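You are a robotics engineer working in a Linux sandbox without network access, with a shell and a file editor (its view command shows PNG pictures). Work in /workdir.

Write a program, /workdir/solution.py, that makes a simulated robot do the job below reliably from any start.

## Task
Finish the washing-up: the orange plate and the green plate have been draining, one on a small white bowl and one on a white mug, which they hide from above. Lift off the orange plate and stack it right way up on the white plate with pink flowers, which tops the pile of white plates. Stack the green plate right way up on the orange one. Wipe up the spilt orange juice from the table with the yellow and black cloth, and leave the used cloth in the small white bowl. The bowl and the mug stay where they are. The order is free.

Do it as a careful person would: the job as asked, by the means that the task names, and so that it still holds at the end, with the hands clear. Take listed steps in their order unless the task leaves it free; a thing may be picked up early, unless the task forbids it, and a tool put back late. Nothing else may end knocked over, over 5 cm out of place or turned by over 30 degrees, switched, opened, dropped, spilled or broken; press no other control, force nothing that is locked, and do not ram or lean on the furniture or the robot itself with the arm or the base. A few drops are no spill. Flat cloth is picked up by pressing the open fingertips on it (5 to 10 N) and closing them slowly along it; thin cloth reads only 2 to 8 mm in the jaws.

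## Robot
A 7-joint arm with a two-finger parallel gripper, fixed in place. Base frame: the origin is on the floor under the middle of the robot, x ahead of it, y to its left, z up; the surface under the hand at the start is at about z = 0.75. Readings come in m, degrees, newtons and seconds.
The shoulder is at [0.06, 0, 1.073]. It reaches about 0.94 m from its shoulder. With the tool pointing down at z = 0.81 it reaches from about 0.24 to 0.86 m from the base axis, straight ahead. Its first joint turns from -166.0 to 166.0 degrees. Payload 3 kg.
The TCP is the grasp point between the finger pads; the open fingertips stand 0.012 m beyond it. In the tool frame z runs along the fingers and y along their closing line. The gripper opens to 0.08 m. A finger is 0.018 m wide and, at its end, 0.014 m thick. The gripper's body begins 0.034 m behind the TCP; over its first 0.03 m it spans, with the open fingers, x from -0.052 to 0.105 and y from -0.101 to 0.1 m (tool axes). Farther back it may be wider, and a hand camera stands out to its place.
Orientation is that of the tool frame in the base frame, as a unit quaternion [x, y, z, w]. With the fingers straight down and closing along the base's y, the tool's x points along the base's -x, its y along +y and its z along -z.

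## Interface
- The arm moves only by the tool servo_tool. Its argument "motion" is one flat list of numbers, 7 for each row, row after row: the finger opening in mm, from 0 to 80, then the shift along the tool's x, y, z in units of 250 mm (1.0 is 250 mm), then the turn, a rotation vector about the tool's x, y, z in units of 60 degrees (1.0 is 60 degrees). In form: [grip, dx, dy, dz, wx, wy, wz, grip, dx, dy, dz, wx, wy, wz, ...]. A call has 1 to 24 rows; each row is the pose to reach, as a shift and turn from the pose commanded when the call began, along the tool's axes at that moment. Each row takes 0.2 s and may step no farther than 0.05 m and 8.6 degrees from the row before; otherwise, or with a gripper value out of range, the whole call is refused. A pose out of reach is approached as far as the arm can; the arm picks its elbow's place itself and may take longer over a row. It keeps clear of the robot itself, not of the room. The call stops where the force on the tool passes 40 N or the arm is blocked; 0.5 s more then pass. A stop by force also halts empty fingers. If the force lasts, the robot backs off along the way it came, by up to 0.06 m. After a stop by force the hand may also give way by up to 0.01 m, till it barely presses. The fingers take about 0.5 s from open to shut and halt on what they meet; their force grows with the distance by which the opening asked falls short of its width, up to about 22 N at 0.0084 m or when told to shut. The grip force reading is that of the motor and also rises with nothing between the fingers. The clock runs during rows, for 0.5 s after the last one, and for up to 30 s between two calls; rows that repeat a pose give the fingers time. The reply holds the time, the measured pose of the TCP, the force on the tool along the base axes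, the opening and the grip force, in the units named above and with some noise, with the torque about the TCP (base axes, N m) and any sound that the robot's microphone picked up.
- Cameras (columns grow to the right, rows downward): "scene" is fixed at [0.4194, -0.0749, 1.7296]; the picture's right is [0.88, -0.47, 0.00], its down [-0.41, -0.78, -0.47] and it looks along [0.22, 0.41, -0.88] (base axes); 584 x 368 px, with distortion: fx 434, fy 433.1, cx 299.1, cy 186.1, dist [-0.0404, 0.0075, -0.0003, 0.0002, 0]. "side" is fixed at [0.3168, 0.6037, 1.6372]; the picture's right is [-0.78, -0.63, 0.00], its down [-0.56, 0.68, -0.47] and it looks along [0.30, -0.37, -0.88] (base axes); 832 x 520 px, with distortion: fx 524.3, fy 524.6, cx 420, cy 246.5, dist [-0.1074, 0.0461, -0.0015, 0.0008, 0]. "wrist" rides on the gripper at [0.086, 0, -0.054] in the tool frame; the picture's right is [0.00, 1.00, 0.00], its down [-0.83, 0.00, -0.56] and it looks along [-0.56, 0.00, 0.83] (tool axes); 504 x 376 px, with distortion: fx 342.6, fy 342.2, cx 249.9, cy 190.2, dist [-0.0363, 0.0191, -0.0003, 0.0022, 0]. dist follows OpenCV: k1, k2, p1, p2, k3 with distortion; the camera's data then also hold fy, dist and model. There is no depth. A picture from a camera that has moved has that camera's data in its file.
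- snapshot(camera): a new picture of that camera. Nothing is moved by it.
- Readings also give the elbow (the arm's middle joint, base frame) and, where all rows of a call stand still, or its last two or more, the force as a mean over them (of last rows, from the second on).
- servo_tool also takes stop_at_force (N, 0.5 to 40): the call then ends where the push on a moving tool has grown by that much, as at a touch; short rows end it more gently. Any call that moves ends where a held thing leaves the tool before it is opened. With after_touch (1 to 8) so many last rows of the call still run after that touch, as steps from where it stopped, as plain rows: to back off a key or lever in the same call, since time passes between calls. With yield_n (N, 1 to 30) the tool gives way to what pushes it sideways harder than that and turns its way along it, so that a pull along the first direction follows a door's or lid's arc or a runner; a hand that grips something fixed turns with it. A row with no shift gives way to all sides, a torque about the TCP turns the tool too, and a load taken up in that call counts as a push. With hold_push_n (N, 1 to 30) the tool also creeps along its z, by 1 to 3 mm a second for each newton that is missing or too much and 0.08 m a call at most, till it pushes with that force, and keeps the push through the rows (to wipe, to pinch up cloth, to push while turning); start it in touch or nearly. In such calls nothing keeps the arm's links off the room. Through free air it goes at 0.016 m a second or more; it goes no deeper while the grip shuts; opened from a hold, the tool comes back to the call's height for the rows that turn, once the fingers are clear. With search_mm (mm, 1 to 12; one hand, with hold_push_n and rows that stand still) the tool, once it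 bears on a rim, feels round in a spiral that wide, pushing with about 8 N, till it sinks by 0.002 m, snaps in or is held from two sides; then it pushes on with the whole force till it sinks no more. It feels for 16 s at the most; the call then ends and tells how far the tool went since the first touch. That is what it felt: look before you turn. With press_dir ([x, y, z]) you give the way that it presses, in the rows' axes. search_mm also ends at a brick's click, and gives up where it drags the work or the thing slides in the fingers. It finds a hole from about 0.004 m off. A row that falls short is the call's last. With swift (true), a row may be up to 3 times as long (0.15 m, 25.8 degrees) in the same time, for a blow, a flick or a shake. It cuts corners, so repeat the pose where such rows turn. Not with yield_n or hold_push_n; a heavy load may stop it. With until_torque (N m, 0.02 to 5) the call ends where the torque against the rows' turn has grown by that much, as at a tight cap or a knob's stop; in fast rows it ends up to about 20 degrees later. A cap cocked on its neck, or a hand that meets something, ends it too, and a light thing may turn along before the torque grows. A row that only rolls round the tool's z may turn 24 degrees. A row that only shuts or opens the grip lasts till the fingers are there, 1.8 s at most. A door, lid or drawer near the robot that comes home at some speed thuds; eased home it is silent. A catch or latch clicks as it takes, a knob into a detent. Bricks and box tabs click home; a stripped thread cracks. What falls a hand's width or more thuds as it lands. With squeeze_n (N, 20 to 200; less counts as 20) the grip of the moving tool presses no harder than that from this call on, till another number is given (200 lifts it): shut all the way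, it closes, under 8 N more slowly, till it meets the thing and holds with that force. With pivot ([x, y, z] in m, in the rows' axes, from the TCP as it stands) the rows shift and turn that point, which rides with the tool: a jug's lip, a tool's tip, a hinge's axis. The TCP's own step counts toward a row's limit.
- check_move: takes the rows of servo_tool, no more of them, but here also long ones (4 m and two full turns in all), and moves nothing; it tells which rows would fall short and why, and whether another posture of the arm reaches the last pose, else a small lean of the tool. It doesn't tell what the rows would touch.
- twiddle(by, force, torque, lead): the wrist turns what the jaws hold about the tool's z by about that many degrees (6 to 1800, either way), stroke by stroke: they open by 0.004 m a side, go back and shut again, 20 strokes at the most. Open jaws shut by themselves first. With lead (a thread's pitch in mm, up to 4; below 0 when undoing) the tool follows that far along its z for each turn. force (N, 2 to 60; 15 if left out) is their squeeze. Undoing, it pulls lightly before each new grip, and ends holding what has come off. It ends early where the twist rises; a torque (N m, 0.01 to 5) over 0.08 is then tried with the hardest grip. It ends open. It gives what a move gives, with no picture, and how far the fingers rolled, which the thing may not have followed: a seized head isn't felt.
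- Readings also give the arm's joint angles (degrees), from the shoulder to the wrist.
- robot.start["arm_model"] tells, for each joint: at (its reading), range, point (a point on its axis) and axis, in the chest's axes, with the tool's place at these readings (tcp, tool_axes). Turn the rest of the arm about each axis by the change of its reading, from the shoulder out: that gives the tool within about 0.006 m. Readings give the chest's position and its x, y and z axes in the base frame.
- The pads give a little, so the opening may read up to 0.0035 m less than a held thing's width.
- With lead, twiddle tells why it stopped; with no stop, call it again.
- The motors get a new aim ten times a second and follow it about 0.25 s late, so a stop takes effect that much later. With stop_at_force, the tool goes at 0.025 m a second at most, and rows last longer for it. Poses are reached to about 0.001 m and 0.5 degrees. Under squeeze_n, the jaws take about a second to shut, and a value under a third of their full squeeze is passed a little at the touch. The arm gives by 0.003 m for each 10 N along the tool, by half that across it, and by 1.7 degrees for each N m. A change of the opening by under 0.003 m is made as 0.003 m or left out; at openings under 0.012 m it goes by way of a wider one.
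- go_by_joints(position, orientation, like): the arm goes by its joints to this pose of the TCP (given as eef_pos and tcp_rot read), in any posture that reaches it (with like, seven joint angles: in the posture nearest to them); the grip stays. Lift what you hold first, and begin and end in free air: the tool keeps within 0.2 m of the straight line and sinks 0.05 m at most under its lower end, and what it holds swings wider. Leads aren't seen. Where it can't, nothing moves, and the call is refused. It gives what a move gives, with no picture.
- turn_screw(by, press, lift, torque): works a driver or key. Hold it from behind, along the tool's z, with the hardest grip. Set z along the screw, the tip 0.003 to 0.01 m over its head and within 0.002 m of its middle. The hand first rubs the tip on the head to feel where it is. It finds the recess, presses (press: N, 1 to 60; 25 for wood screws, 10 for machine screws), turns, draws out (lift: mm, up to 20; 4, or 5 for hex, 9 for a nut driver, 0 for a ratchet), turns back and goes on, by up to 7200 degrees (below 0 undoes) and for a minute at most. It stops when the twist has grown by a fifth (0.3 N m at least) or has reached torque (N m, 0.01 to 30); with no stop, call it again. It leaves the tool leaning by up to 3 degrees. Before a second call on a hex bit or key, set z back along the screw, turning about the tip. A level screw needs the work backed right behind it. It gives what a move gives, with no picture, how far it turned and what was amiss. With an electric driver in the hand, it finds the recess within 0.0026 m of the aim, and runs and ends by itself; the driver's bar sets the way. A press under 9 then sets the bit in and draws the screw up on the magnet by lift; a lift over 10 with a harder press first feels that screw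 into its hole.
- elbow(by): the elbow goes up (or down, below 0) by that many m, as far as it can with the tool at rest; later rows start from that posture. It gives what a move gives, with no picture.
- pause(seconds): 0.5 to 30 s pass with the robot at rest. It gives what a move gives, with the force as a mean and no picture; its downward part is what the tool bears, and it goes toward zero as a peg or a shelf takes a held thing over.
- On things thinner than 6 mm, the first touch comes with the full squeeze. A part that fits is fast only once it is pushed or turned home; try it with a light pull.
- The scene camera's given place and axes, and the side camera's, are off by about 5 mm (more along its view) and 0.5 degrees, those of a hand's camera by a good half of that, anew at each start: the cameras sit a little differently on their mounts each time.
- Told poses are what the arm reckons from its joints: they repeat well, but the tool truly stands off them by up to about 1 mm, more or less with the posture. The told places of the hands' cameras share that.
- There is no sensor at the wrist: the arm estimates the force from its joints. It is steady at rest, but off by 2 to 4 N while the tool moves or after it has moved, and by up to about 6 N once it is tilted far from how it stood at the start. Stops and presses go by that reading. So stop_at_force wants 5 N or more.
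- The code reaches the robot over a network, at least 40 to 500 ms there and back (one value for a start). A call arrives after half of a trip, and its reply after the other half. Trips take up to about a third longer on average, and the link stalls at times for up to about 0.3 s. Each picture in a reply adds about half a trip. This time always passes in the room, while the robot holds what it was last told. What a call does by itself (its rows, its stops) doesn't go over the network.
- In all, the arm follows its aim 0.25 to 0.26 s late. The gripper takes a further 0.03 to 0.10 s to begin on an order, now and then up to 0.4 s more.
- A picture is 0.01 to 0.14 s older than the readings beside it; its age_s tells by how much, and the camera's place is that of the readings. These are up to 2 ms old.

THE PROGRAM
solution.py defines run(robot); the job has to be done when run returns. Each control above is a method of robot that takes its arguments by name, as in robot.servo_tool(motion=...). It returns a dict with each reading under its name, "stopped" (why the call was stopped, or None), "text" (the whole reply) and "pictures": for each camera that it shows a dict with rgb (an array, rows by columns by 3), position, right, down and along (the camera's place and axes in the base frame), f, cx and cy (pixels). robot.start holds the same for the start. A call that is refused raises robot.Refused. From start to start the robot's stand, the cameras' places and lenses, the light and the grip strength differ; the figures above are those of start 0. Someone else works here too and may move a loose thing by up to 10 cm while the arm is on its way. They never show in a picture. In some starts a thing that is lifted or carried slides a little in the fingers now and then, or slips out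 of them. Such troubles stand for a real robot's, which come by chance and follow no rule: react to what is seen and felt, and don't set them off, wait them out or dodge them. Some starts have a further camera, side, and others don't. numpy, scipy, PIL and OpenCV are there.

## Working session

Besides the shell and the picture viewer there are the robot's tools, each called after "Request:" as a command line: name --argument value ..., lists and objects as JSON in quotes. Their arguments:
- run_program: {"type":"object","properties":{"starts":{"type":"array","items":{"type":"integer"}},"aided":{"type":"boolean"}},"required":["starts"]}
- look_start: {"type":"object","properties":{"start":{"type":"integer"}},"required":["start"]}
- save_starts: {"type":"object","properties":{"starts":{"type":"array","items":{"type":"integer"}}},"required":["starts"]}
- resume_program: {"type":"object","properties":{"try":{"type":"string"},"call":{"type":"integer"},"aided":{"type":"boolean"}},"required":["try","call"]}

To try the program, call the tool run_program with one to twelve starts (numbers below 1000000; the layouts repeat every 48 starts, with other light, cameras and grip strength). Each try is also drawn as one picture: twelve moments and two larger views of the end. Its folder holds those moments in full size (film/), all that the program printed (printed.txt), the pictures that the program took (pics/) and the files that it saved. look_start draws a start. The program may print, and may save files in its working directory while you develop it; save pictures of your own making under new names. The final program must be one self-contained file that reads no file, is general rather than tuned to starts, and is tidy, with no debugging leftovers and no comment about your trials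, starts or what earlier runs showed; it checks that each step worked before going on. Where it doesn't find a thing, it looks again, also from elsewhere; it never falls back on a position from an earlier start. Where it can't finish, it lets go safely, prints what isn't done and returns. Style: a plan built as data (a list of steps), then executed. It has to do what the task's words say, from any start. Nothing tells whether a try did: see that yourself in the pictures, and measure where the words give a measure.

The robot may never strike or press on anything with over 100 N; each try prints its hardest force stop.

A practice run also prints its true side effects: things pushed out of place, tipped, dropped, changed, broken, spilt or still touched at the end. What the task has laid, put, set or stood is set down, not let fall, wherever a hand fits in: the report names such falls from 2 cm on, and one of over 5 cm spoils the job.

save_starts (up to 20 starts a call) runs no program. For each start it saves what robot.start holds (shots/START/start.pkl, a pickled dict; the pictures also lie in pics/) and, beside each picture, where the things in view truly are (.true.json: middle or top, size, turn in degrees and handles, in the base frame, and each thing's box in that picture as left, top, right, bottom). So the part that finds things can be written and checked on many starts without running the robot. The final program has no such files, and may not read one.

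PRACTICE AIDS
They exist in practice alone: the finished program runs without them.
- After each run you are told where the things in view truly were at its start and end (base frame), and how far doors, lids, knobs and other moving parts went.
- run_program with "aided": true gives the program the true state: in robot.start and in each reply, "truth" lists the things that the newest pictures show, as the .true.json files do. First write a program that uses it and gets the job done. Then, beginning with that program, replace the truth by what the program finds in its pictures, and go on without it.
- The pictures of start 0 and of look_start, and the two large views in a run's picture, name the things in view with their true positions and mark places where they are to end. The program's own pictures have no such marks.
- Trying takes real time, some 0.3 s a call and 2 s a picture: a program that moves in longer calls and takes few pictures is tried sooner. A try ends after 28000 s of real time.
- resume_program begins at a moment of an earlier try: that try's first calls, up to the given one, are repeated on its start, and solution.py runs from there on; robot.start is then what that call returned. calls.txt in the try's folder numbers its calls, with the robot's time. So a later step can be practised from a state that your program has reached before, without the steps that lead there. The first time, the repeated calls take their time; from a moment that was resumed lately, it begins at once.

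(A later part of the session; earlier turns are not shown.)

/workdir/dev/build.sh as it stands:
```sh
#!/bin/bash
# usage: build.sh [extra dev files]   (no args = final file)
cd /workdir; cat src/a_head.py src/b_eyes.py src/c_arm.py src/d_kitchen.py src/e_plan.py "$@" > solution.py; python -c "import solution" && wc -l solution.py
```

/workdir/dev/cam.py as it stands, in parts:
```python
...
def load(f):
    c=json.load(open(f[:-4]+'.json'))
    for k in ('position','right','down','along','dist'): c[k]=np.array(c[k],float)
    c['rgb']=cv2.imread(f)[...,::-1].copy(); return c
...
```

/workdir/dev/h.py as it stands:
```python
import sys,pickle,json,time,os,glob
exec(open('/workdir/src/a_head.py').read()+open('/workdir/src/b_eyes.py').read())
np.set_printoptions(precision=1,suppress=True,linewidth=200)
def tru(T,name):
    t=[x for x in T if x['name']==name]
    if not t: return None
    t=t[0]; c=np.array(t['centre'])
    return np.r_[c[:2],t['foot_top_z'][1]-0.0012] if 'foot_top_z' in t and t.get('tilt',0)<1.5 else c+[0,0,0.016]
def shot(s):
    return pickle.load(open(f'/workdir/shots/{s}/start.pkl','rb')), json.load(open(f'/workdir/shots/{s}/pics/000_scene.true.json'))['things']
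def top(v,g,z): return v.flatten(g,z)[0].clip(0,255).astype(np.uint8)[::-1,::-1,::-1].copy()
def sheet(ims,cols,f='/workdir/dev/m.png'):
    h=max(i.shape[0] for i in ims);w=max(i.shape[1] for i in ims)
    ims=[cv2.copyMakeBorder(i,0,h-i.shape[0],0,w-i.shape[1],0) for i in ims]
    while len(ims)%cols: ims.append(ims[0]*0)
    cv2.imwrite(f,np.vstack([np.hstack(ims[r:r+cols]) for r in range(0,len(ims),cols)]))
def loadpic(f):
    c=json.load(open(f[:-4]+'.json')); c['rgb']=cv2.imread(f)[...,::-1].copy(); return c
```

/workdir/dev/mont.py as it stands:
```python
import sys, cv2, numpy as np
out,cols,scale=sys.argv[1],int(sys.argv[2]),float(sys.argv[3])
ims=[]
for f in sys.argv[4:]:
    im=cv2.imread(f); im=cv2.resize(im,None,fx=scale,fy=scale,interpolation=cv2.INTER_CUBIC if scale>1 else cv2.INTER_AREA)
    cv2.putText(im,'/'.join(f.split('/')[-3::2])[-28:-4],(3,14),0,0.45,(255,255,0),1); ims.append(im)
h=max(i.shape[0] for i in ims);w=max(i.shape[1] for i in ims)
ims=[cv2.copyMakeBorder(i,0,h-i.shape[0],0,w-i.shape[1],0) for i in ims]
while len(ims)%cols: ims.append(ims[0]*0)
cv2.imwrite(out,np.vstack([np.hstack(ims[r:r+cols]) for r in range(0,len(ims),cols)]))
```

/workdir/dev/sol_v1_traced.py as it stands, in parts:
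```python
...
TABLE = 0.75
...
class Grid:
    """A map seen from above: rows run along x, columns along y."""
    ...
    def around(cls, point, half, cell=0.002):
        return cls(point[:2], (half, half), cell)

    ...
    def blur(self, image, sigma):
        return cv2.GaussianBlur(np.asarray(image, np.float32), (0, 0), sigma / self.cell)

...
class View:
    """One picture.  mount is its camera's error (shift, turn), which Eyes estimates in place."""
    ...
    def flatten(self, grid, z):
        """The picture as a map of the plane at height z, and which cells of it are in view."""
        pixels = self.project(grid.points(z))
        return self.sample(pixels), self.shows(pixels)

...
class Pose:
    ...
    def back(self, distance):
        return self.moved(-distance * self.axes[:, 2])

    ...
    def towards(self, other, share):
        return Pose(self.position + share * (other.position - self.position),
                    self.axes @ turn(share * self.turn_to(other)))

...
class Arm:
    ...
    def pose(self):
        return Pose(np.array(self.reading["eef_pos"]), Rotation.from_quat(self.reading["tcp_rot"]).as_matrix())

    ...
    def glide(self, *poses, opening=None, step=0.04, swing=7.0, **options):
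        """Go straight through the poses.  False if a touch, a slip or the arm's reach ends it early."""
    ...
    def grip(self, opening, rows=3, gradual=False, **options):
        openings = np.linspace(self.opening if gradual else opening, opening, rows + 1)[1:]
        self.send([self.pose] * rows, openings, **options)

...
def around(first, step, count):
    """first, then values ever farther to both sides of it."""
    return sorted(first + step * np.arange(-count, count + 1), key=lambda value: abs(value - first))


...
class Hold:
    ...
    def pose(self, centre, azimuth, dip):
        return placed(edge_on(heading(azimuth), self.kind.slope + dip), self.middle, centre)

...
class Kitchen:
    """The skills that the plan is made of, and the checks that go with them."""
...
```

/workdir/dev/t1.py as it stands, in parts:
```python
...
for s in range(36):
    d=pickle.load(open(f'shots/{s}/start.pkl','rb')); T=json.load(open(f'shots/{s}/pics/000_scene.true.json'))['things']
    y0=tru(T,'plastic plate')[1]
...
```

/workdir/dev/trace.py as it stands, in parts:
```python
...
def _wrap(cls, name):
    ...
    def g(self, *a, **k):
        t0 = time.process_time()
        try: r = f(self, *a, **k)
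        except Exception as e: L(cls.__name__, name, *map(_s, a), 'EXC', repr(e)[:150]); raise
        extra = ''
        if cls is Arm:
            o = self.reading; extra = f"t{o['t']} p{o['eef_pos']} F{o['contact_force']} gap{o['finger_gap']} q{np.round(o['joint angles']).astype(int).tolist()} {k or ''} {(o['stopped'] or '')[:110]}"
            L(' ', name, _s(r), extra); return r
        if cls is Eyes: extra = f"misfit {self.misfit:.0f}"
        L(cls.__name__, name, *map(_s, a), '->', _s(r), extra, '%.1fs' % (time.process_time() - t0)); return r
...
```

View /workdir/runs/011_start4/film.png

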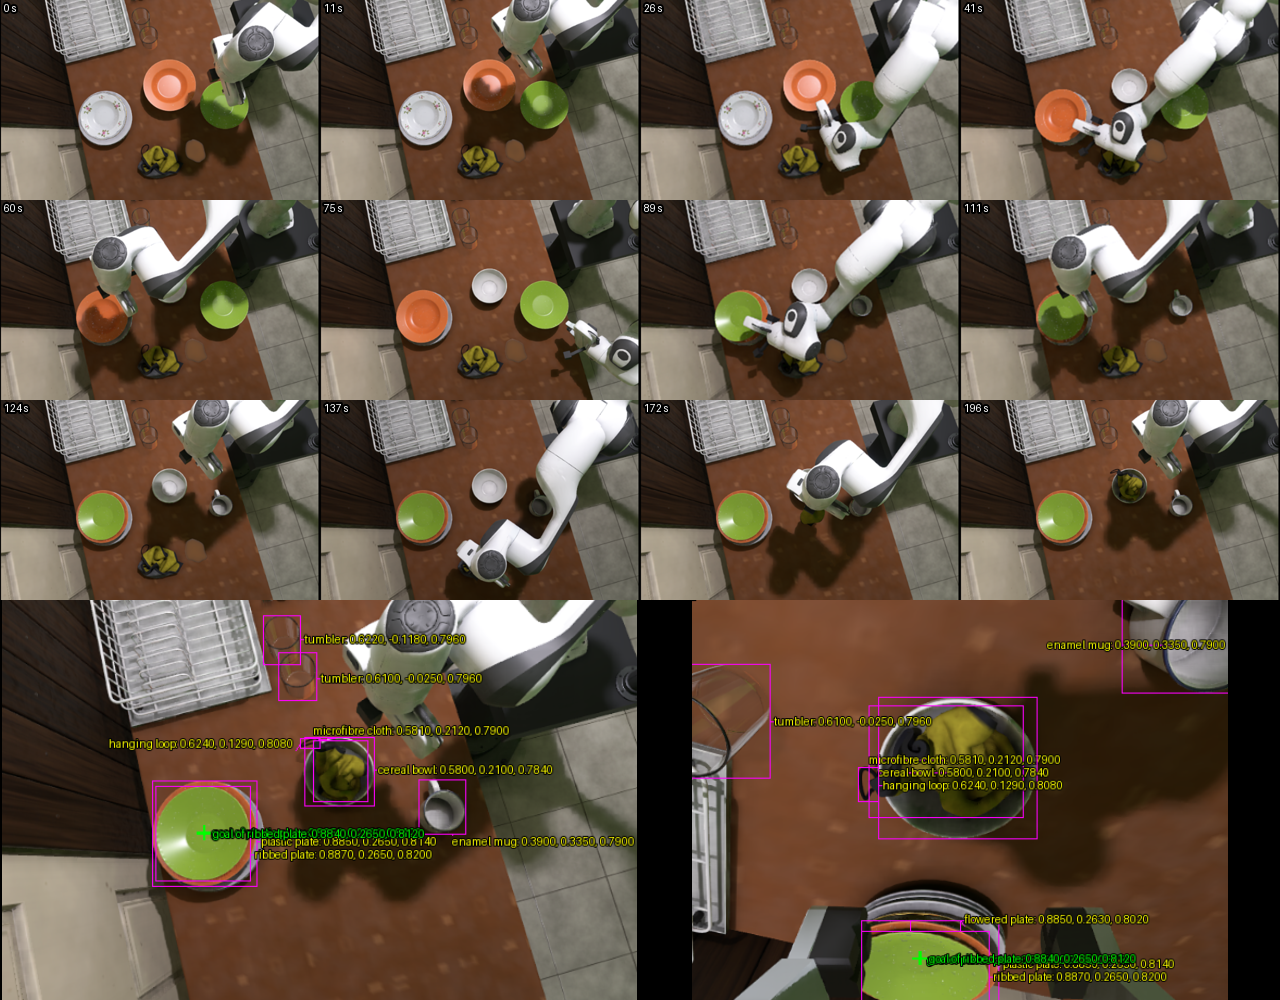

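```bash
cd /workdir; cat > dev/wiped.py <<'E'
exec(open('/workdir/dev/h.py').read())
import re
ims=[]
for run in sys.argv[1:]:
    log=open(f'runs/{run}/log.txt').read()
    m=re.findall(r'locate spilt juice.*P\[([-\d. ]+)\]',log); c=np.array([float(x) for x in m[0].split()])
    b=np.array([float(x) for x in re.findall(r'find white bowl.*bowl\[([-\d. ]+)\]',log)[-1].split()])
    fs=sorted(glob.glob(f'runs/{run}/pics/*.png')); cam=lambda f:f.split('_')[-1][:-4]
    pick=lambda n,k:[f for f in fs if cam(f)==n][k]
    has_side=any(cam(f)=='side' for f in fs)
    row=[(pick('scene',0),c,TABLE),(pick('scene',-1),c,TABLE),(pick('side' if has_side else 'scene',-1),c,TABLE),(pick('wrist',-3),c,TABLE),(pick('wrist',-1),b,0.81)]
    for f,p,z in row:
        im=top(View(cam(f),loadpic(f),np.zeros(6)),Grid.around(p,0.12,0.0015),z); im=(255*(im/255.)**0.7).astype(np.uint8)
        cv2.putText(im,run.split('start')[1]+' '+f.split('/')[-1][:-4],(2,12),0,0.4,(255,255,0),1); ims.append(im[:160,:160])
sheet(ims,10 if len(ims)>5 else 5)
E
python dev/wiped.py 011_start1 011_start4
```

```text
(no output)
```

View /workdir/dev/m.png

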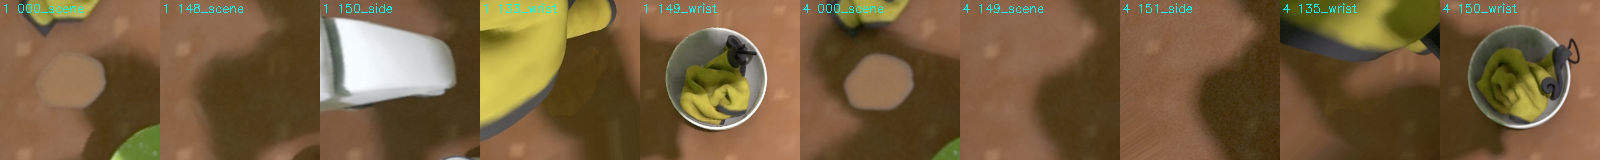

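```bash
cd /workdir; python - <<'E'
exec(open('dev/h.py').read())
ims=[]
for f,c in (('011_start4/pics/135_wrist',(.54,.507)),('011_start4/pics/136_side',(.54,.507)),('011_start4/pics/139_side',(.54,.507)),('011_start4/pics/151_side',(.54,.507)),('011_start1/pics/133_wrist',(.54,.407))):
    im=top(View('x',loadpic(f'runs/{f}.png'),np.zeros(6)),Grid.around(c,0.12,0.0008),TABLE); ims.append((255*(im/255.)**0.5).astype(np.uint8)[:300,:300])
sheet(ims,5)
E
```

```text
(no output)
```

View /workdir/dev/m.png

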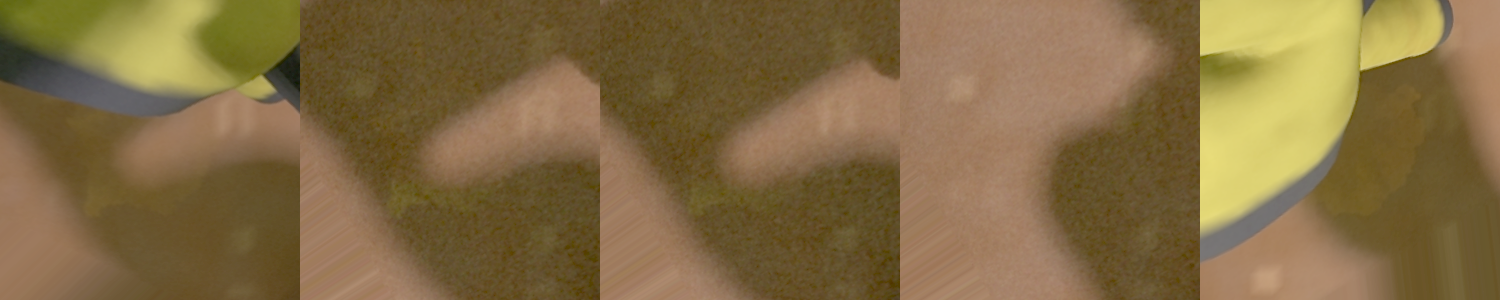

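```bash
cd /workdir; python - <<'E'
exec(open('dev/h.py').read())
ims=[]
for f,c in [('011_start1/pics/'+n,(.54,.407)) for n in ('132_scene','133_wrist','134_side','136_wrist','148_scene')]+[('005_start1/pics/'+n,(.54,.407)) for n in ('099_scene','101_wrist','105_wrist','117_wrist','119_wrist')]:
    g=Grid.around(c,0.12,0.0008); rgb=g.blur(View('x',loadpic(f'runs/{f}.png'),np.zeros(6)).flatten(g,TABLE)[0],0.0012)
    L=np.log(rgb+6); y=L[...,0]+L[...,1]-2*L[...,2]
    im=(255*(rgb/255.)**0.5).astype(np.uint8)[::-1,::-1,::-1]; im=cv2.convertScaleAbs(im,alpha=2.2,beta=-100)
    im=im[:300,:300].copy(); cv2.putText(im,f[:3]+f[15:],(2,12),0,0.45,(255,255,0),1); ims.append(im)
sheet(ims,5)
E
grep -n -i -E "juice|spill|wip" runs/011_start1/*.txt | grep -v "^runs/011_start1/log" | head; ls runs/011_start1 runs/011_start1/film
```

```text
runs/011_start1:
calls.txt
film
film.png
log.txt
pics
printed.txt
solution.py

runs/011_start1/film:
00_0s.png
01_10s.png
02_23s.png
03_39s.png
04_53s.png
05_66s.png
06_83s.png
07_95s.png
08_103s.png
09_123s.png
10_140s.png
11_160s.png
```

View /workdir/dev/m.png

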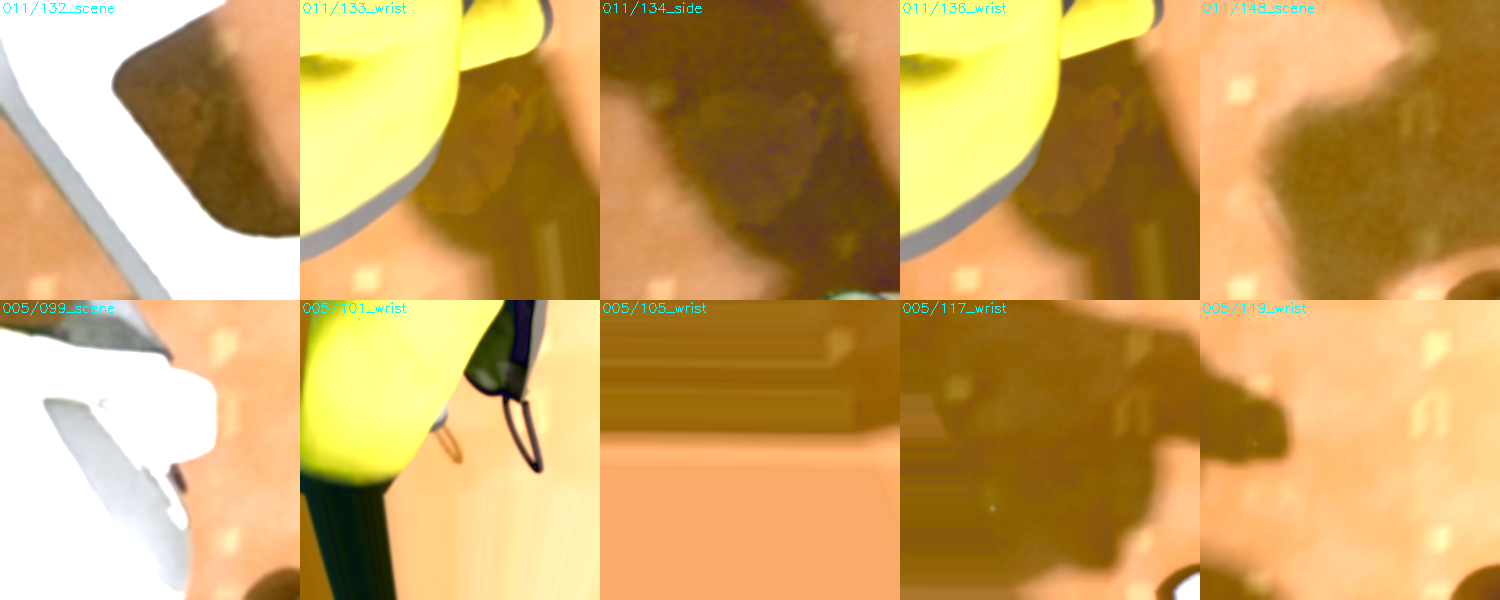

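```bash
cd /workdir
cat > dev/mkfault.py <<'E'
import sys,pickle
# usage: mkfault.py steps start:what:k ...   what in orange/green/cloth/noside
F={}
for a in sys.argv[2:]:
    s,w,k=a.split(':'); F[tuple(pickle.load(open(f'shots/{s}/start.pkl','rb'))['joint angles'][:3])]=(w,int(k))
open('dev/fault.py','w').write(f'''
PLAN = PLAN[:{sys.argv[1]}]
FAULTS = {F!r}
_run, _carry = run, Kitchen.carry
def run(robot):
    q = robot.start['joint angles'][:3]
    key = min(FAULTS, key=lambda k: np.abs(np.subtract(k, q)).sum())
    what, k = FAULTS[key]; todo = [1]; calls = [0]
    if what == 'noside' or k >= 100: robot.start['pictures'].pop('side', None); k %= 100
    def carry(self, *poses, **o):
        if todo and self.hold and self.hold.kind.name.startswith(what) and len(poses) == 9:
            todo.clear(); self.arm.glide(*poses[:k + 1], **o); self.arm.grip(0.05); self.arm.glide(self.arm.pose.back(0.03)); self.arm.grip(0); L('FAULT'); poses = [self.arm.pose]
        if todo and what == 'cloth' and not self.hold:
            calls[0] += 1
            if calls[0] == k:
                todo.clear(); self.arm.glide(self.arm.pose.towards(poses[-1], 0.6)); self.arm.grip(0.05); self.arm.grip(0); L('FAULT'); poses = [self.arm.pose]
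        return _carry(self, *poses, **o)
    Kitchen.carry = carry
    _run(robot)
''')
E
python dev/mkfault.py 2 3:orange:3 5:orange:0 6:green:1 7:green:3 9:green:8 11:orange:5; dev/build.sh dev/trace.py dev/fault.py
```

```text
1180 solution.py
```

Request:
run_program --starts '[3,5,6,7,9,11]'

```text
start 3: the program ran to its end; ended at 166 s after 103 calls; force stops 1, the hardest at 43 N; side effects: none; picture: runs/012_start3/film.png
truly, at the start (base frame, m): plastic plate middle [0.58, 0.16, 0.819], turned -90.0 degrees; flowered plate middle [0.886, 0.211, 0.802], turned -90.0 degrees; ribbed plate middle [0.39, 0.3, 0.847], turned -90.0 degrees; microfibre cloth middle [0.715, 0.463, 0.768], its own corners [[0.607, 0.496, 0.755], [0.715, 0.46, 0.753], [0.763, 0.423, 0.753], [0.717, 0.46, 0.791]], 31% lying open; cereal bowl middle [0.58, 0.16, 0.784], turned -90.0 degrees; tumbler middle [0.61, -0.075, 0.796], turned -90.0 degrees; tumbler middle [0.622, -0.168, 0.796], turned -90.0 degrees; spoon middle [0.548, -0.39, 0.759], turned 93.0 degrees; spoon middle [0.592, -0.39, 0.759], turned 88.0 degrees; fork middle [0.636, -0.39, 0.761], turned 92.0 degrees
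truly, at the end (base frame, m): plastic plate middle [0.921, 0.216, 0.822], turned -10.0 degrees; flowered plate middle [0.895, 0.216, 0.801], turned -86.0 degrees; ribbed plate middle [0.39, 0.3, 0.847], turned -90.0 degrees; microfibre cloth middle [0.715, 0.463, 0.768], its own corners [[0.607, 0.496, 0.755], [0.715, 0.46, 0.753], [0.763, 0.423, 0.753], [0.717, 0.46, 0.791]], 31% lying open; cereal bowl middle [0.58, 0.16, 0.784], turned -90.0 degrees; lettered plate middle [0.894, 0.217, 0.793], turned -92.0 degrees; large soup plate middle [0.885, 0.223, 0.786], turned -91.0 degrees; large soup plate middle [0.885, 0.223, 0.777], turned 40.0 degrees; large soup plate middle [0.884, 0.223, 0.769], turned -80.0 degrees; hanging loop middle [0.754, 0.395, 0.753]; tumbler middle [0.61, -0.075, 0.796], turned -90.0 degrees
truly, parts that move: room door turns from 0 (shut) to 85 (open) degrees: 0 at the start, 0 to 0 on the way, 0 at the end
Not yet (stack the orange plate on the flowered plate): the orange plate isn't in the fingers.
Not yet (stack the orange plate on the flowered plate): it doesn't look done.
Not yet (stack the orange plate on the flowered plate): it doesn't look done.
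Not yet (stack the orange plate on the flowered plate): it doesn't look done.
Not done: stack the orange plate on the flowered plate (it doesn't look done).
Not done: stack the green plate on the orange plate (an earlier step isn't done).

start 5: the program ran to its end; ended at 169 s after 110 calls; force stops 0; side effects: none; picture: runs/012_start5/film.png
truly, at the start (base frame, m): plastic plate middle [0.58, 0.11, 0.819], turned -90.0 degrees; flowered plate middle [0.886, 0.161, 0.802], turned -90.0 degrees; ribbed plate middle [0.39, 0.25, 0.847], turned -90.0 degrees; microfibre cloth middle [0.715, 0.413, 0.768], its own corners [[0.606, 0.446, 0.755], [0.715, 0.41, 0.753], [0.763, 0.373, 0.753], [0.717, 0.41, 0.791]], 31% lying open; cereal bowl middle [0.58, 0.11, 0.784], turned -90.0 degrees; enamel mug middle [0.39, 0.235, 0.79], turned -90.0 degrees
truly, at the end (base frame, m): plastic plate middle [0.886, 0.165, 0.814], turned -44.0 degrees; flowered plate middle [0.886, 0.162, 0.802], turned -90.0 degrees; ribbed plate middle [0.89, 0.164, 0.82], turned -66.0 degrees; microfibre cloth middle [0.715, 0.413, 0.768], its own corners [[0.606, 0.446, 0.755], [0.715, 0.41, 0.753], [0.763, 0.373, 0.753], [0.717, 0.41, 0.791]], 31% lying open; cereal bowl middle [0.58, 0.11, 0.784], turned -90.0 degrees; lettered plate middle [0.886, 0.162, 0.794], turned -90.0 degrees; large soup plate middle [0.881, 0.171, 0.787], turned -90.0 degrees; large soup plate middle [0.884, 0.174, 0.777], turned 40.0 degrees; large soup plate middle [0.884, 0.173, 0.769], turned -80.0 degrees; hanging loop middle [0.754, 0.345, 0.753]; tumbler middle [0.61, -0.125, 0.796], turned -90.0 degrees
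truly, parts that move: room door turns from 0 (shut) to 85 (open) degrees: 0 at the start, 0 to 0 on the way, 0 at the end
Not yet (stack the orange plate on the flowered plate): the orange plate isn't in the fingers.
The washing-up is finished.

start 6: the program ran to its end; ended at 124 s after 110 calls; force stops 0; side effects: none; picture: runs/012_start6/film.png
truly, at the start (base frame, m): plastic plate middle [0.58, 0.16, 0.819], turned -90.0 degrees; flowered plate middle [0.886, 0.211, 0.802], turned -90.0 degrees; ribbed plate middle [0.39, 0.3, 0.847], turned -90.0 degrees; microfibre cloth middle [0.715, 0.463, 0.768], its own corners [[0.607, 0.496, 0.755], [0.715, 0.46, 0.753], [0.763, 0.423, 0.753], [0.717, 0.46, 0.791]], 31% lying open; cereal bowl middle [0.58, 0.16, 0.784], turned -90.0 degrees; enamel mug middle [0.39, 0.285, 0.79], turned -90.0 degrees
truly, at the end (base frame, m): plastic plate middle [0.877, 0.223, 0.815], turned -44.0 degrees; ribbed plate middle [0.877, 0.223, 0.821], turned -67.0 degrees; microfibre cloth middle [0.715, 0.463, 0.768], its own corners [[0.607, 0.496, 0.755], [0.715, 0.46, 0.753], [0.763, 0.423, 0.753], [0.717, 0.46, 0.791]], 31% lying open; cereal bowl middle [0.58, 0.159, 0.784], turned -93.0 degrees; lettered plate middle [0.881, 0.217, 0.794], turned -90.0 degrees; large soup plate middle [0.881, 0.221, 0.787], turned -90.0 degrees; large soup plate middle [0.884, 0.224, 0.777], turned 40.0 degrees; large soup plate middle [0.884, 0.223, 0.769], turned -80.0 degrees; hanging loop middle [0.754, 0.395, 0.753]; tumbler middle [0.61, -0.075, 0.796], turned -90.0 degrees
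truly, parts that move: room door turns from 0 (shut) to 85 (open) degrees: 0 at the start, 0 to 0 on the way, 0 at the end
Not yet (stack the green plate on the orange plate): the green plate isn't in the fingers.
The washing-up is finished.

start 7: the program ran to its end; ended at 172 s after 132 calls; force stops 0; side effects: none; picture: runs/012_start7/film.png
truly, at the start (base frame, m): plastic plate middle [0.58, 0.16, 0.819], turned -90.0 degrees; flowered plate middle [0.886, 0.212, 0.802], turned -90.0 degrees; ribbed plate middle [0.39, 0.3, 0.847], turned -90.0 degrees; microfibre cloth middle [0.715, 0.464, 0.768], its own corners [[0.606, 0.496, 0.755], [0.715, 0.46, 0.753], [0.763, 0.423, 0.753], [0.717, 0.46, 0.791]], 31% lying open; cereal bowl middle [0.58, 0.16, 0.784], turned -90.0 degrees; tumbler middle [0.61, -0.075, 0.796], turned -90.0 degrees; tumbler middle [0.622, -0.168, 0.796], turned -90.0 degrees; spoon middle [0.548, -0.39, 0.759], turned 93.0 degrees; spoon middle [0.592, -0.39, 0.759], turned 88.0 degrees; fork middle [0.636, -0.39, 0.761], turned 92.0 degrees
truly, at the end (base frame, m): plastic plate middle [0.884, 0.217, 0.815], turned -44.0 degrees; ribbed plate middle [0.557, 0.316, 0.779], turned -80.0 degrees; microfibre cloth middle [0.715, 0.464, 0.768], its own corners [[0.606, 0.496, 0.755], [0.715, 0.46, 0.753], [0.763, 0.423, 0.753], [0.717, 0.46, 0.791]], 31% lying open; cereal bowl middle [0.58, 0.16, 0.784], turned -90.0 degrees; enamel mug middle [0.39, 0.285, 0.79], turned -90.0 degrees; hanging loop middle [0.754, 0.396, 0.753]; large soup plate middle [0.88, 0.221, 0.787], turned -90.0 degrees
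truly, parts that move: room door turns from 0 (shut) to 85 (open) degrees: 0 at the start, 0 to 0 on the way, 0 at the end
Not yet (stack the green plate on the orange plate): the green plate isn't in the fingers.
Not yet (stack the green plate on the orange plate): the fingers missed the green plate.
Not yet (stack the green plate on the orange plate): the fingers missed the green plate.
Not yet (stack the green plate on the orange plate): the fingers missed the green plate.
Not done: stack the green plate on the orange plate (the fingers missed the green plate).

start 9: the program ran to its end; ended at 134 s after 91 calls; force stops 0; side effects: none; picture: runs/012_start9/film.png
truly, at the start (base frame, m): plastic plate middle [0.58, 0.11, 0.819], turned -90.0 degrees; flowered plate middle [0.886, 0.161, 0.802], turned -90.0 degrees; ribbed plate middle [0.39, 0.25, 0.847], turned -90.0 degrees; microfibre cloth middle [0.715, 0.413, 0.768], its own corners [[0.606, 0.446, 0.755], [0.715, 0.41, 0.753], [0.763, 0.373, 0.753], [0.717, 0.41, 0.791]], 31% lying open; cereal bowl middle [0.58, 0.11, 0.784], turned -90.0 degrees; enamel mug middle [0.39, 0.235, 0.79], turned -90.0 degrees
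truly, at the end (base frame, m): plastic plate middle [0.888, 0.163, 0.814], turned -41.0 degrees; ribbed plate middle [0.886, 0.163, 0.82], turned -62.0 degrees; microfibre cloth middle [0.715, 0.413, 0.768], its own corners [[0.606, 0.446, 0.755], [0.715, 0.41, 0.753], [0.763, 0.373, 0.753], [0.717, 0.41, 0.791]], 31% lying open; cereal bowl middle [0.58, 0.11, 0.784], turned -90.0 degrees; lettered plate middle [0.885, 0.162, 0.794], turned -90.0 degrees; large soup plate middle [0.881, 0.171, 0.787], turned -90.0 degrees; large soup plate middle [0.884, 0.174, 0.777], turned 40.0 degrees; large soup plate middle [0.884, 0.173, 0.769], turned -80.0 degrees; hanging loop middle [0.754, 0.345, 0.753]; tumbler middle [0.61, -0.125, 0.796], turned -90.0 degrees
truly, parts that move: room door turns from 0 (shut) to 85 (open) degrees: 0 at the start, 0 to 0 on the way, 0 at the end
Not yet (stack the green plate on the orange plate): the green plate isn't in the fingers.
The washing-up is finished.

start 11: the program ran to its end; ended at 141 s after 132 calls; force stops 0; side effects: plate orange was dropped, not set down; picture: runs/012_start11/film.png
truly, at the start (base frame, m): plastic plate middle [0.58, 0.16, 0.819], turned -90.0 degrees; flowered plate middle [0.886, 0.211, 0.802], turned -90.0 degrees; ribbed plate middle [0.39, 0.3, 0.847], turned -90.0 degrees; microfibre cloth middle [0.715, 0.463, 0.768], its own corners [[0.607, 0.496, 0.755], [0.715, 0.46, 0.753], [0.763, 0.423, 0.753], [0.717, 0.46, 0.791]], 31% lying open; enamel mug middle [0.39, 0.285, 0.79], turned -90.0 degrees
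truly, at the end (base frame, m): plastic plate middle [0.731, 0.166, 0.8], turned -82.0 degrees; flowered plate middle [0.886, 0.211, 0.802], turned -90.0 degrees; ribbed plate middle [0.39, 0.3, 0.847], turned -90.0 degrees; microfibre cloth middle [0.715, 0.463, 0.768], its own corners [[0.607, 0.496, 0.755], [0.715, 0.46, 0.753], [0.763, 0.423, 0.753], [0.717, 0.46, 0.791]], 31% lying open; cereal bowl middle [0.58, 0.16, 0.784], turned -90.0 degrees; dish rack middle [0.845, -0.295, 0.815], turned -90.0 degrees; fork middle [0.636, -0.39, 0.761], turned 92.0 degrees; drip tray middle [0.845, -0.295, 0.756], turned -90.0 degrees; spoon middle [0.592, -0.39, 0.759], turned 88.0 degrees; tumbler middle [0.622, -0.168, 0.796], turned -90.0 degrees; spoon middle [0.548, -0.39, 0.759], turned 93.0 degrees; tumbler middle [0.61, -0.075, 0.796], turned -90.0 degrees
truly, parts that move: room door turns from 0 (shut) to 85 (open) degrees: 0 at the start, 0 to 0 on the way, 0 at the end
Not yet (stack the orange plate on the flowered plate): the orange plate isn't in the fingers.
Not yet (stack the orange plate on the flowered plate): the orange plate is nowhere to be seen.
Not yet (stack the orange plate on the flowered plate): the orange plate is nowhere to be seen.
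Not yet (stack the orange plate on the flowered plate): the orange plate is nowhere to be seen.
Not done: stack the orange plate on the flowered plate (the orange plate is nowhere to be seen).
Not done: stack the green plate on the orange plate (an earlier step isn't done).
```

```bash
cd /workdir; for s in 3 7; do echo "== $s"; sed -n '/FAULT/,$p' runs/012_start$s/log.txt | grep -vE "Kitchen (locate|recover|stack)|swing" | sed -E 's/q\[.*\] //; s/: the force on the tool changed.*//; s/ plate//g; s/misfit.*//' | cut -c1-140 | head -$([ $s = 3 ] && echo 42 || echo 16); done; f() { ls runs/012_start$1/pics/*$2.png | sed -n "$3p"; }; python dev/mont.py dev/m.png 4 0.75 $(f 3 wrist 8) $(f 3 wrist 9) $(f 3 wrist 12) $(f 3 wrist 13) $(f 7 wrist 15) $(f 7 wrist 16) $(f 11 wrist 8) $(f 11 wrist 7)
```

```text
== 3
FAULT
  send True t43.4 p[0.6492, 0.2993, 0.8989] F[-2.9, 2.8, 0.3] gap0.0  
Kitchen put_plate [0.884 0.215 0.83 ] -41.366 EXC Trouble("the orange isn't in the fingers")
  send True t45.0 p[0.649, 0.2994, 0.9794] F[-3.0, 3.4, -0.2] gap0.0  
Eyes find flowered [3] -> flowered[0.891 0.232 0.843] t0.6 
Eyes find orange [3] -> orange[0.714 0.181 0.833] t4.0 
Eyes find orange [3] -> orange[0.714 0.185 0.838] t4.1 
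Kitchen grasp_azimuth orange[0.714 0.185 0.838] t4.1 -> -71.449  0.1s
Eyes find orange [3] -> orange[0.714 0.185 0.838] t4.1 
  send True t70.8 p[0.6692, 0.3225, 0.8574] F[-2.7, 1.7, 0.2] gap0.035  
Eyes follow orange[0.714 0.185 0.838] t4.1 [3] -> orange[0.714 0.185 0.838] t4.0 
  send True t75.7 p[0.6817, 0.2787, 0.8376] F[-1.9, 2.0, 1.1] gap0.035 {'stop_at_force': 12} 
  send True t77.4 p[0.6833, 0.278, 0.841] F[-2.4, 1.6, 7.2] gap0.0034  
  send True t79.2 p[0.6815, 0.2783, 0.8927] F[-4.2, 1.8, -1.8] gap0.0028  
Kitchen take_plate orange[0.714 0.185 0.838] t4.1 -> None  1.0s
Eyes find flowered [3] -> flowered[0.943 0.221 0.796] t0.2 
  send True t89.9 p[0.8447, 0.233, 0.921] F[-3.4, 3.2, -2.0] gap0.0028  
Eyes follow orange[0.943 0.221 0.911] t7.5 [3] -> orange[0.943 0.222 0.913] t7.3 
  send True t93.8 p[0.8498, 0.232, 0.8697] F[-6.7, 1.8, 33.2] gap0.0029  
  send False t95.2 p[0.8515, 0.2319, 0.8722] F[-0.5, 1.1, 7.0] gap0.0028 {'stop_at_force': 6} stopped in row 2: the force on the tool passed
  send False t96.7 p[0.8513, 0.232, 0.8725] F[-2.8, 1.8, 2.9] gap0.0028 {'stop_at_force': 10} stopped in row 2
  send True t98.3 p[0.8539, 0.2317, 0.8752] F[-3.5, 1.7, -1.9] gap0.0137  
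  send True t99.9 p[0.8567, 0.232, 0.8819] F[-4.2, 0.9, -1.3] gap0.0258  
  send True t101.5 p[0.8599, 0.2313, 0.8898] F[-3.6, 2.4, -1.8] gap0.0398  
  send True t104.1 p[0.8622, 0.2295, 0.8791] F[-2.4, 0.4, -0.5] gap0.0398  
  send True t106.5 p[0.8421, 0.2322, 0.8797] F[-1.8, 1.5, -1.1] gap0.0398  
  send True t108.4 p[0.8337, 0.233, 1.001] F[-1.7, 0.6, 0.4] gap0.0398  
Kitchen release_plate -6.814 -> None  0.0s
Kitchen put_plate [0.943 0.221 0.806] -41.814 -> None  0.5s
Eyes find orange [3] -> orange[0.933 0.219 0.844] t13.4 
Kitchen is_stacked orange flowered -> False  2.4s
Eyes find orange [3] -> orange[0.933 0.219 0.842] t14.2 
  send True t127.3 p[0.8991, 0.2107, 0.8871] F[-2.4, -0.3, -0.1] gap0.0398  
  send True t129.0 p[0.899, 0.2106, 0.887] F[-2.5, -0.3, -0.1] gap0.0  
  send False t133.0 p[0.8999, 0.2102, 0.821] F[0.0, 0.3, 2.8] gap0.0 {'stop_at_force': 5} stopped in row 9
  send True t134.7 p[0.9097, 0.2101, 0.8213] F[-2.4, 2.0, 1.8] gap0.0 {'hold_push_n': 5} 
  send True t136.2 p[0.9096, 0.2098, 0.8904] F[-2.2, 0.6, -0.5] gap0.0  
Kitchen nudge orange[0.933 0.219 0.842] t14.2 flowered[0.944 0.22  0.795] t0.2 -> None  0.2s
  send True t137.7 p[0.9096, 0.2101, 0.9795] F[-1.0, 0.3, -0.4] gap0.0  
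Eyes find orange [3] -> orange[0.932 0.22  0.841] t18.3 
Kitchen is_stacked orange flowered -> False  3.4s
Eyes find orange [3] -> orange[0.932 0.22  0.841] t18.4 
== 7
FAULT
  send True t83.1 p[0.5112, 0.36, 0.9215] F[0.7, -2.0, -1.3] gap0.0  
Kitchen put_plate [0.884 0.216 0.836] -41.257 EXC Trouble("the green isn't in the fingers")
  send True t84.2 p[0.5108, 0.3607, 0.9801] F[0.9, -2.2, -0.3] gap0.0  
Eyes find orange [3] -> orange[0.884 0.216 0.829] t4.0 
Eyes find green [3] -> green[0.552 0.329 0.785] t17.6 
Eyes find green [3] -> green[0.555 0.321 0.792] t18.0 
Kitchen grasp_azimuth green[0.555 0.321 0.792] t18.0 -> -71.971  0.1s
Eyes find green [3] -> green[0.555 0.321 0.792] t18.0 
  send True t107.1 p[0.5252, 0.4107, 0.8064] F[-1.9, -0.3, 1.1] gap0.035  
Eyes follow green[0.555 0.321 0.792] t18.0 [3] -> green[0.555 0.321 0.793] t18.1 
  send False t110.6 p[0.5287, 0.4002, 0.7714] F[0.7, -1.4, 2.7] gap0.0348 {'stop_at_force': 12} stopped in row 4
  send True t111.9 p[0.5286, 0.4005, 0.7714] F[0.9, -1.1, 2.2] gap0.0348  
  send True t113.2 p[0.5246, 0.4112, 0.8061] F[-0.4, -1.0, -1.0] gap0.035  
Kitchen take_plate green[0.555 0.321 0.792] t18.0 EXC Trouble('the fingers missed the green')
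  send True t114.9 p[0.5243, 0.411, 0.9801] F[0.1, -1.9, -1.0] gap0.035  
```

View /workdir/dev/m.png

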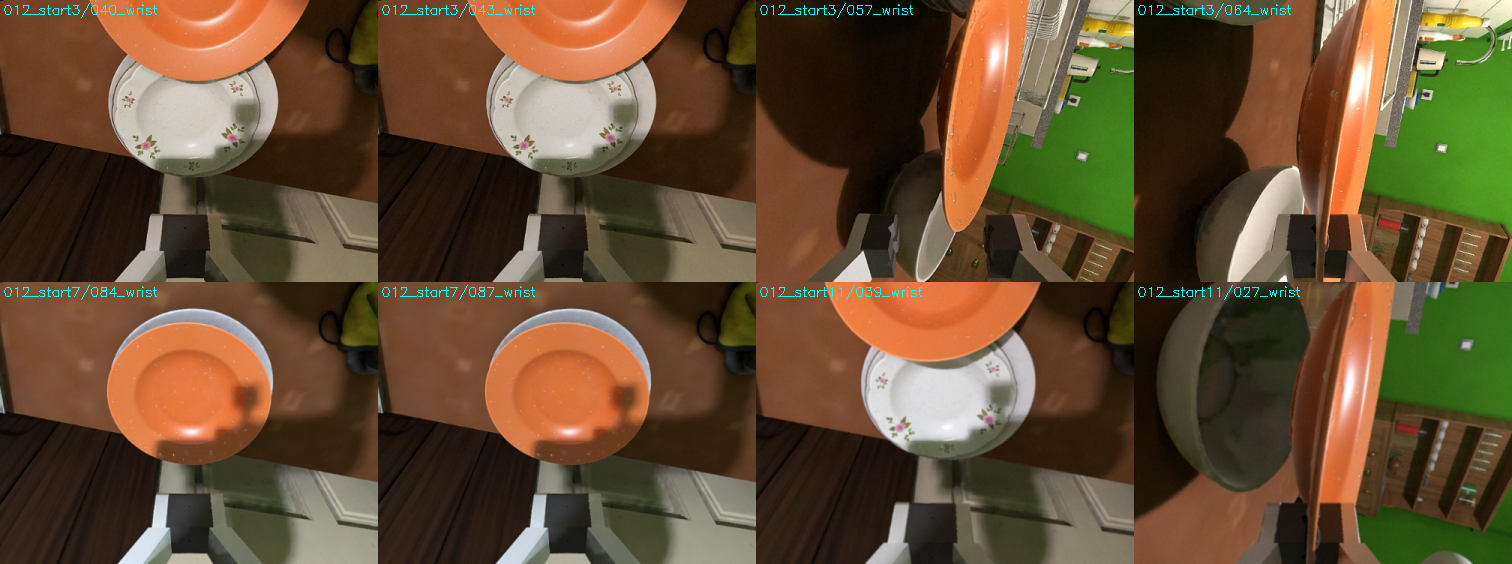

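```bash
cd /workdir; ls; ls dev src; wc -l src/*; cat dev/build.sh; cat src/a_head.py
```

```text
dev
pics
runs
shots
solution.py
src
start0
dev:
base.py
build.sh
cam.py
fault.py
h.py
kin.py
m.png
m2.png
mkfault.py
mont.py
ov.py
ov.txt
ov0.png
ov1.png
ov2.png
ov3.png
prof.py
show.py
sol_v1_traced.py
t1.py
t2.py
t3.py
t4.py
t5.py
t6.py
trace.py
wiped.py
z.py

src:
a_head.py
b_eyes.py
c_arm.py
d_kitchen.py
e_plan.py
   50 src/a_head.py
  488 src/b_eyes.py
  176 src/c_arm.py
  345 src/d_kitchen.py
   59 src/e_plan.py
 1118 total
#!/bin/bash
# usage: build.sh [extra dev files]   (no args = final file)
cd /workdir; cat src/a_head.py src/b_eyes.py src/c_arm.py src/d_kitchen.py src/e_plan.py "$@" > solution.py; python -c "import solution" && wc -l solution.py
"""Finish the washing-up: stack two draining plates, wipe up the juice, put the cloth in the bowl.

Eyes finds things in the pictures, Arm moves the robot, Kitchen joins the two into skills, and
run() works through a plan of steps, each of which is checked by looking.  Units: m, degrees, N.
"""
from dataclasses import dataclass, field
from itertools import combinations
from typing import Callable

import cv2
import numpy as np
from scipy import ndimage
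from scipy.optimize import least_squares
from scipy.spatial.transform import Rotation

TABLE = 0.75
FREE_AIR = 0.98                         # at this height the hand clears everything on the table
OPEN = 0.08
UP = np.array([0.0, 0.0, 1.0])


class Trouble(Exception):
    """A step can't go on as it is; the text says why."""


def unit(vector):
    return vector / np.linalg.norm(vector)


def heading(azimuth):
    return np.array([np.cos(np.radians(azimuth)), np.sin(np.radians(azimuth)), 0.0])


def azimuth_of(vector):
    return np.degrees(np.arctan2(vector[1], vector[0]))


def wrap(angle):
    return (angle + 180) % 360 - 180


def apart(a, b):
    """Horizontal distance between two points."""
    return float(np.hypot(a[0] - b[0], a[1] - b[1]))


def turn(rotvec):
    return cv2.Rodrigues(np.asarray(rotvec, float))[0]
```

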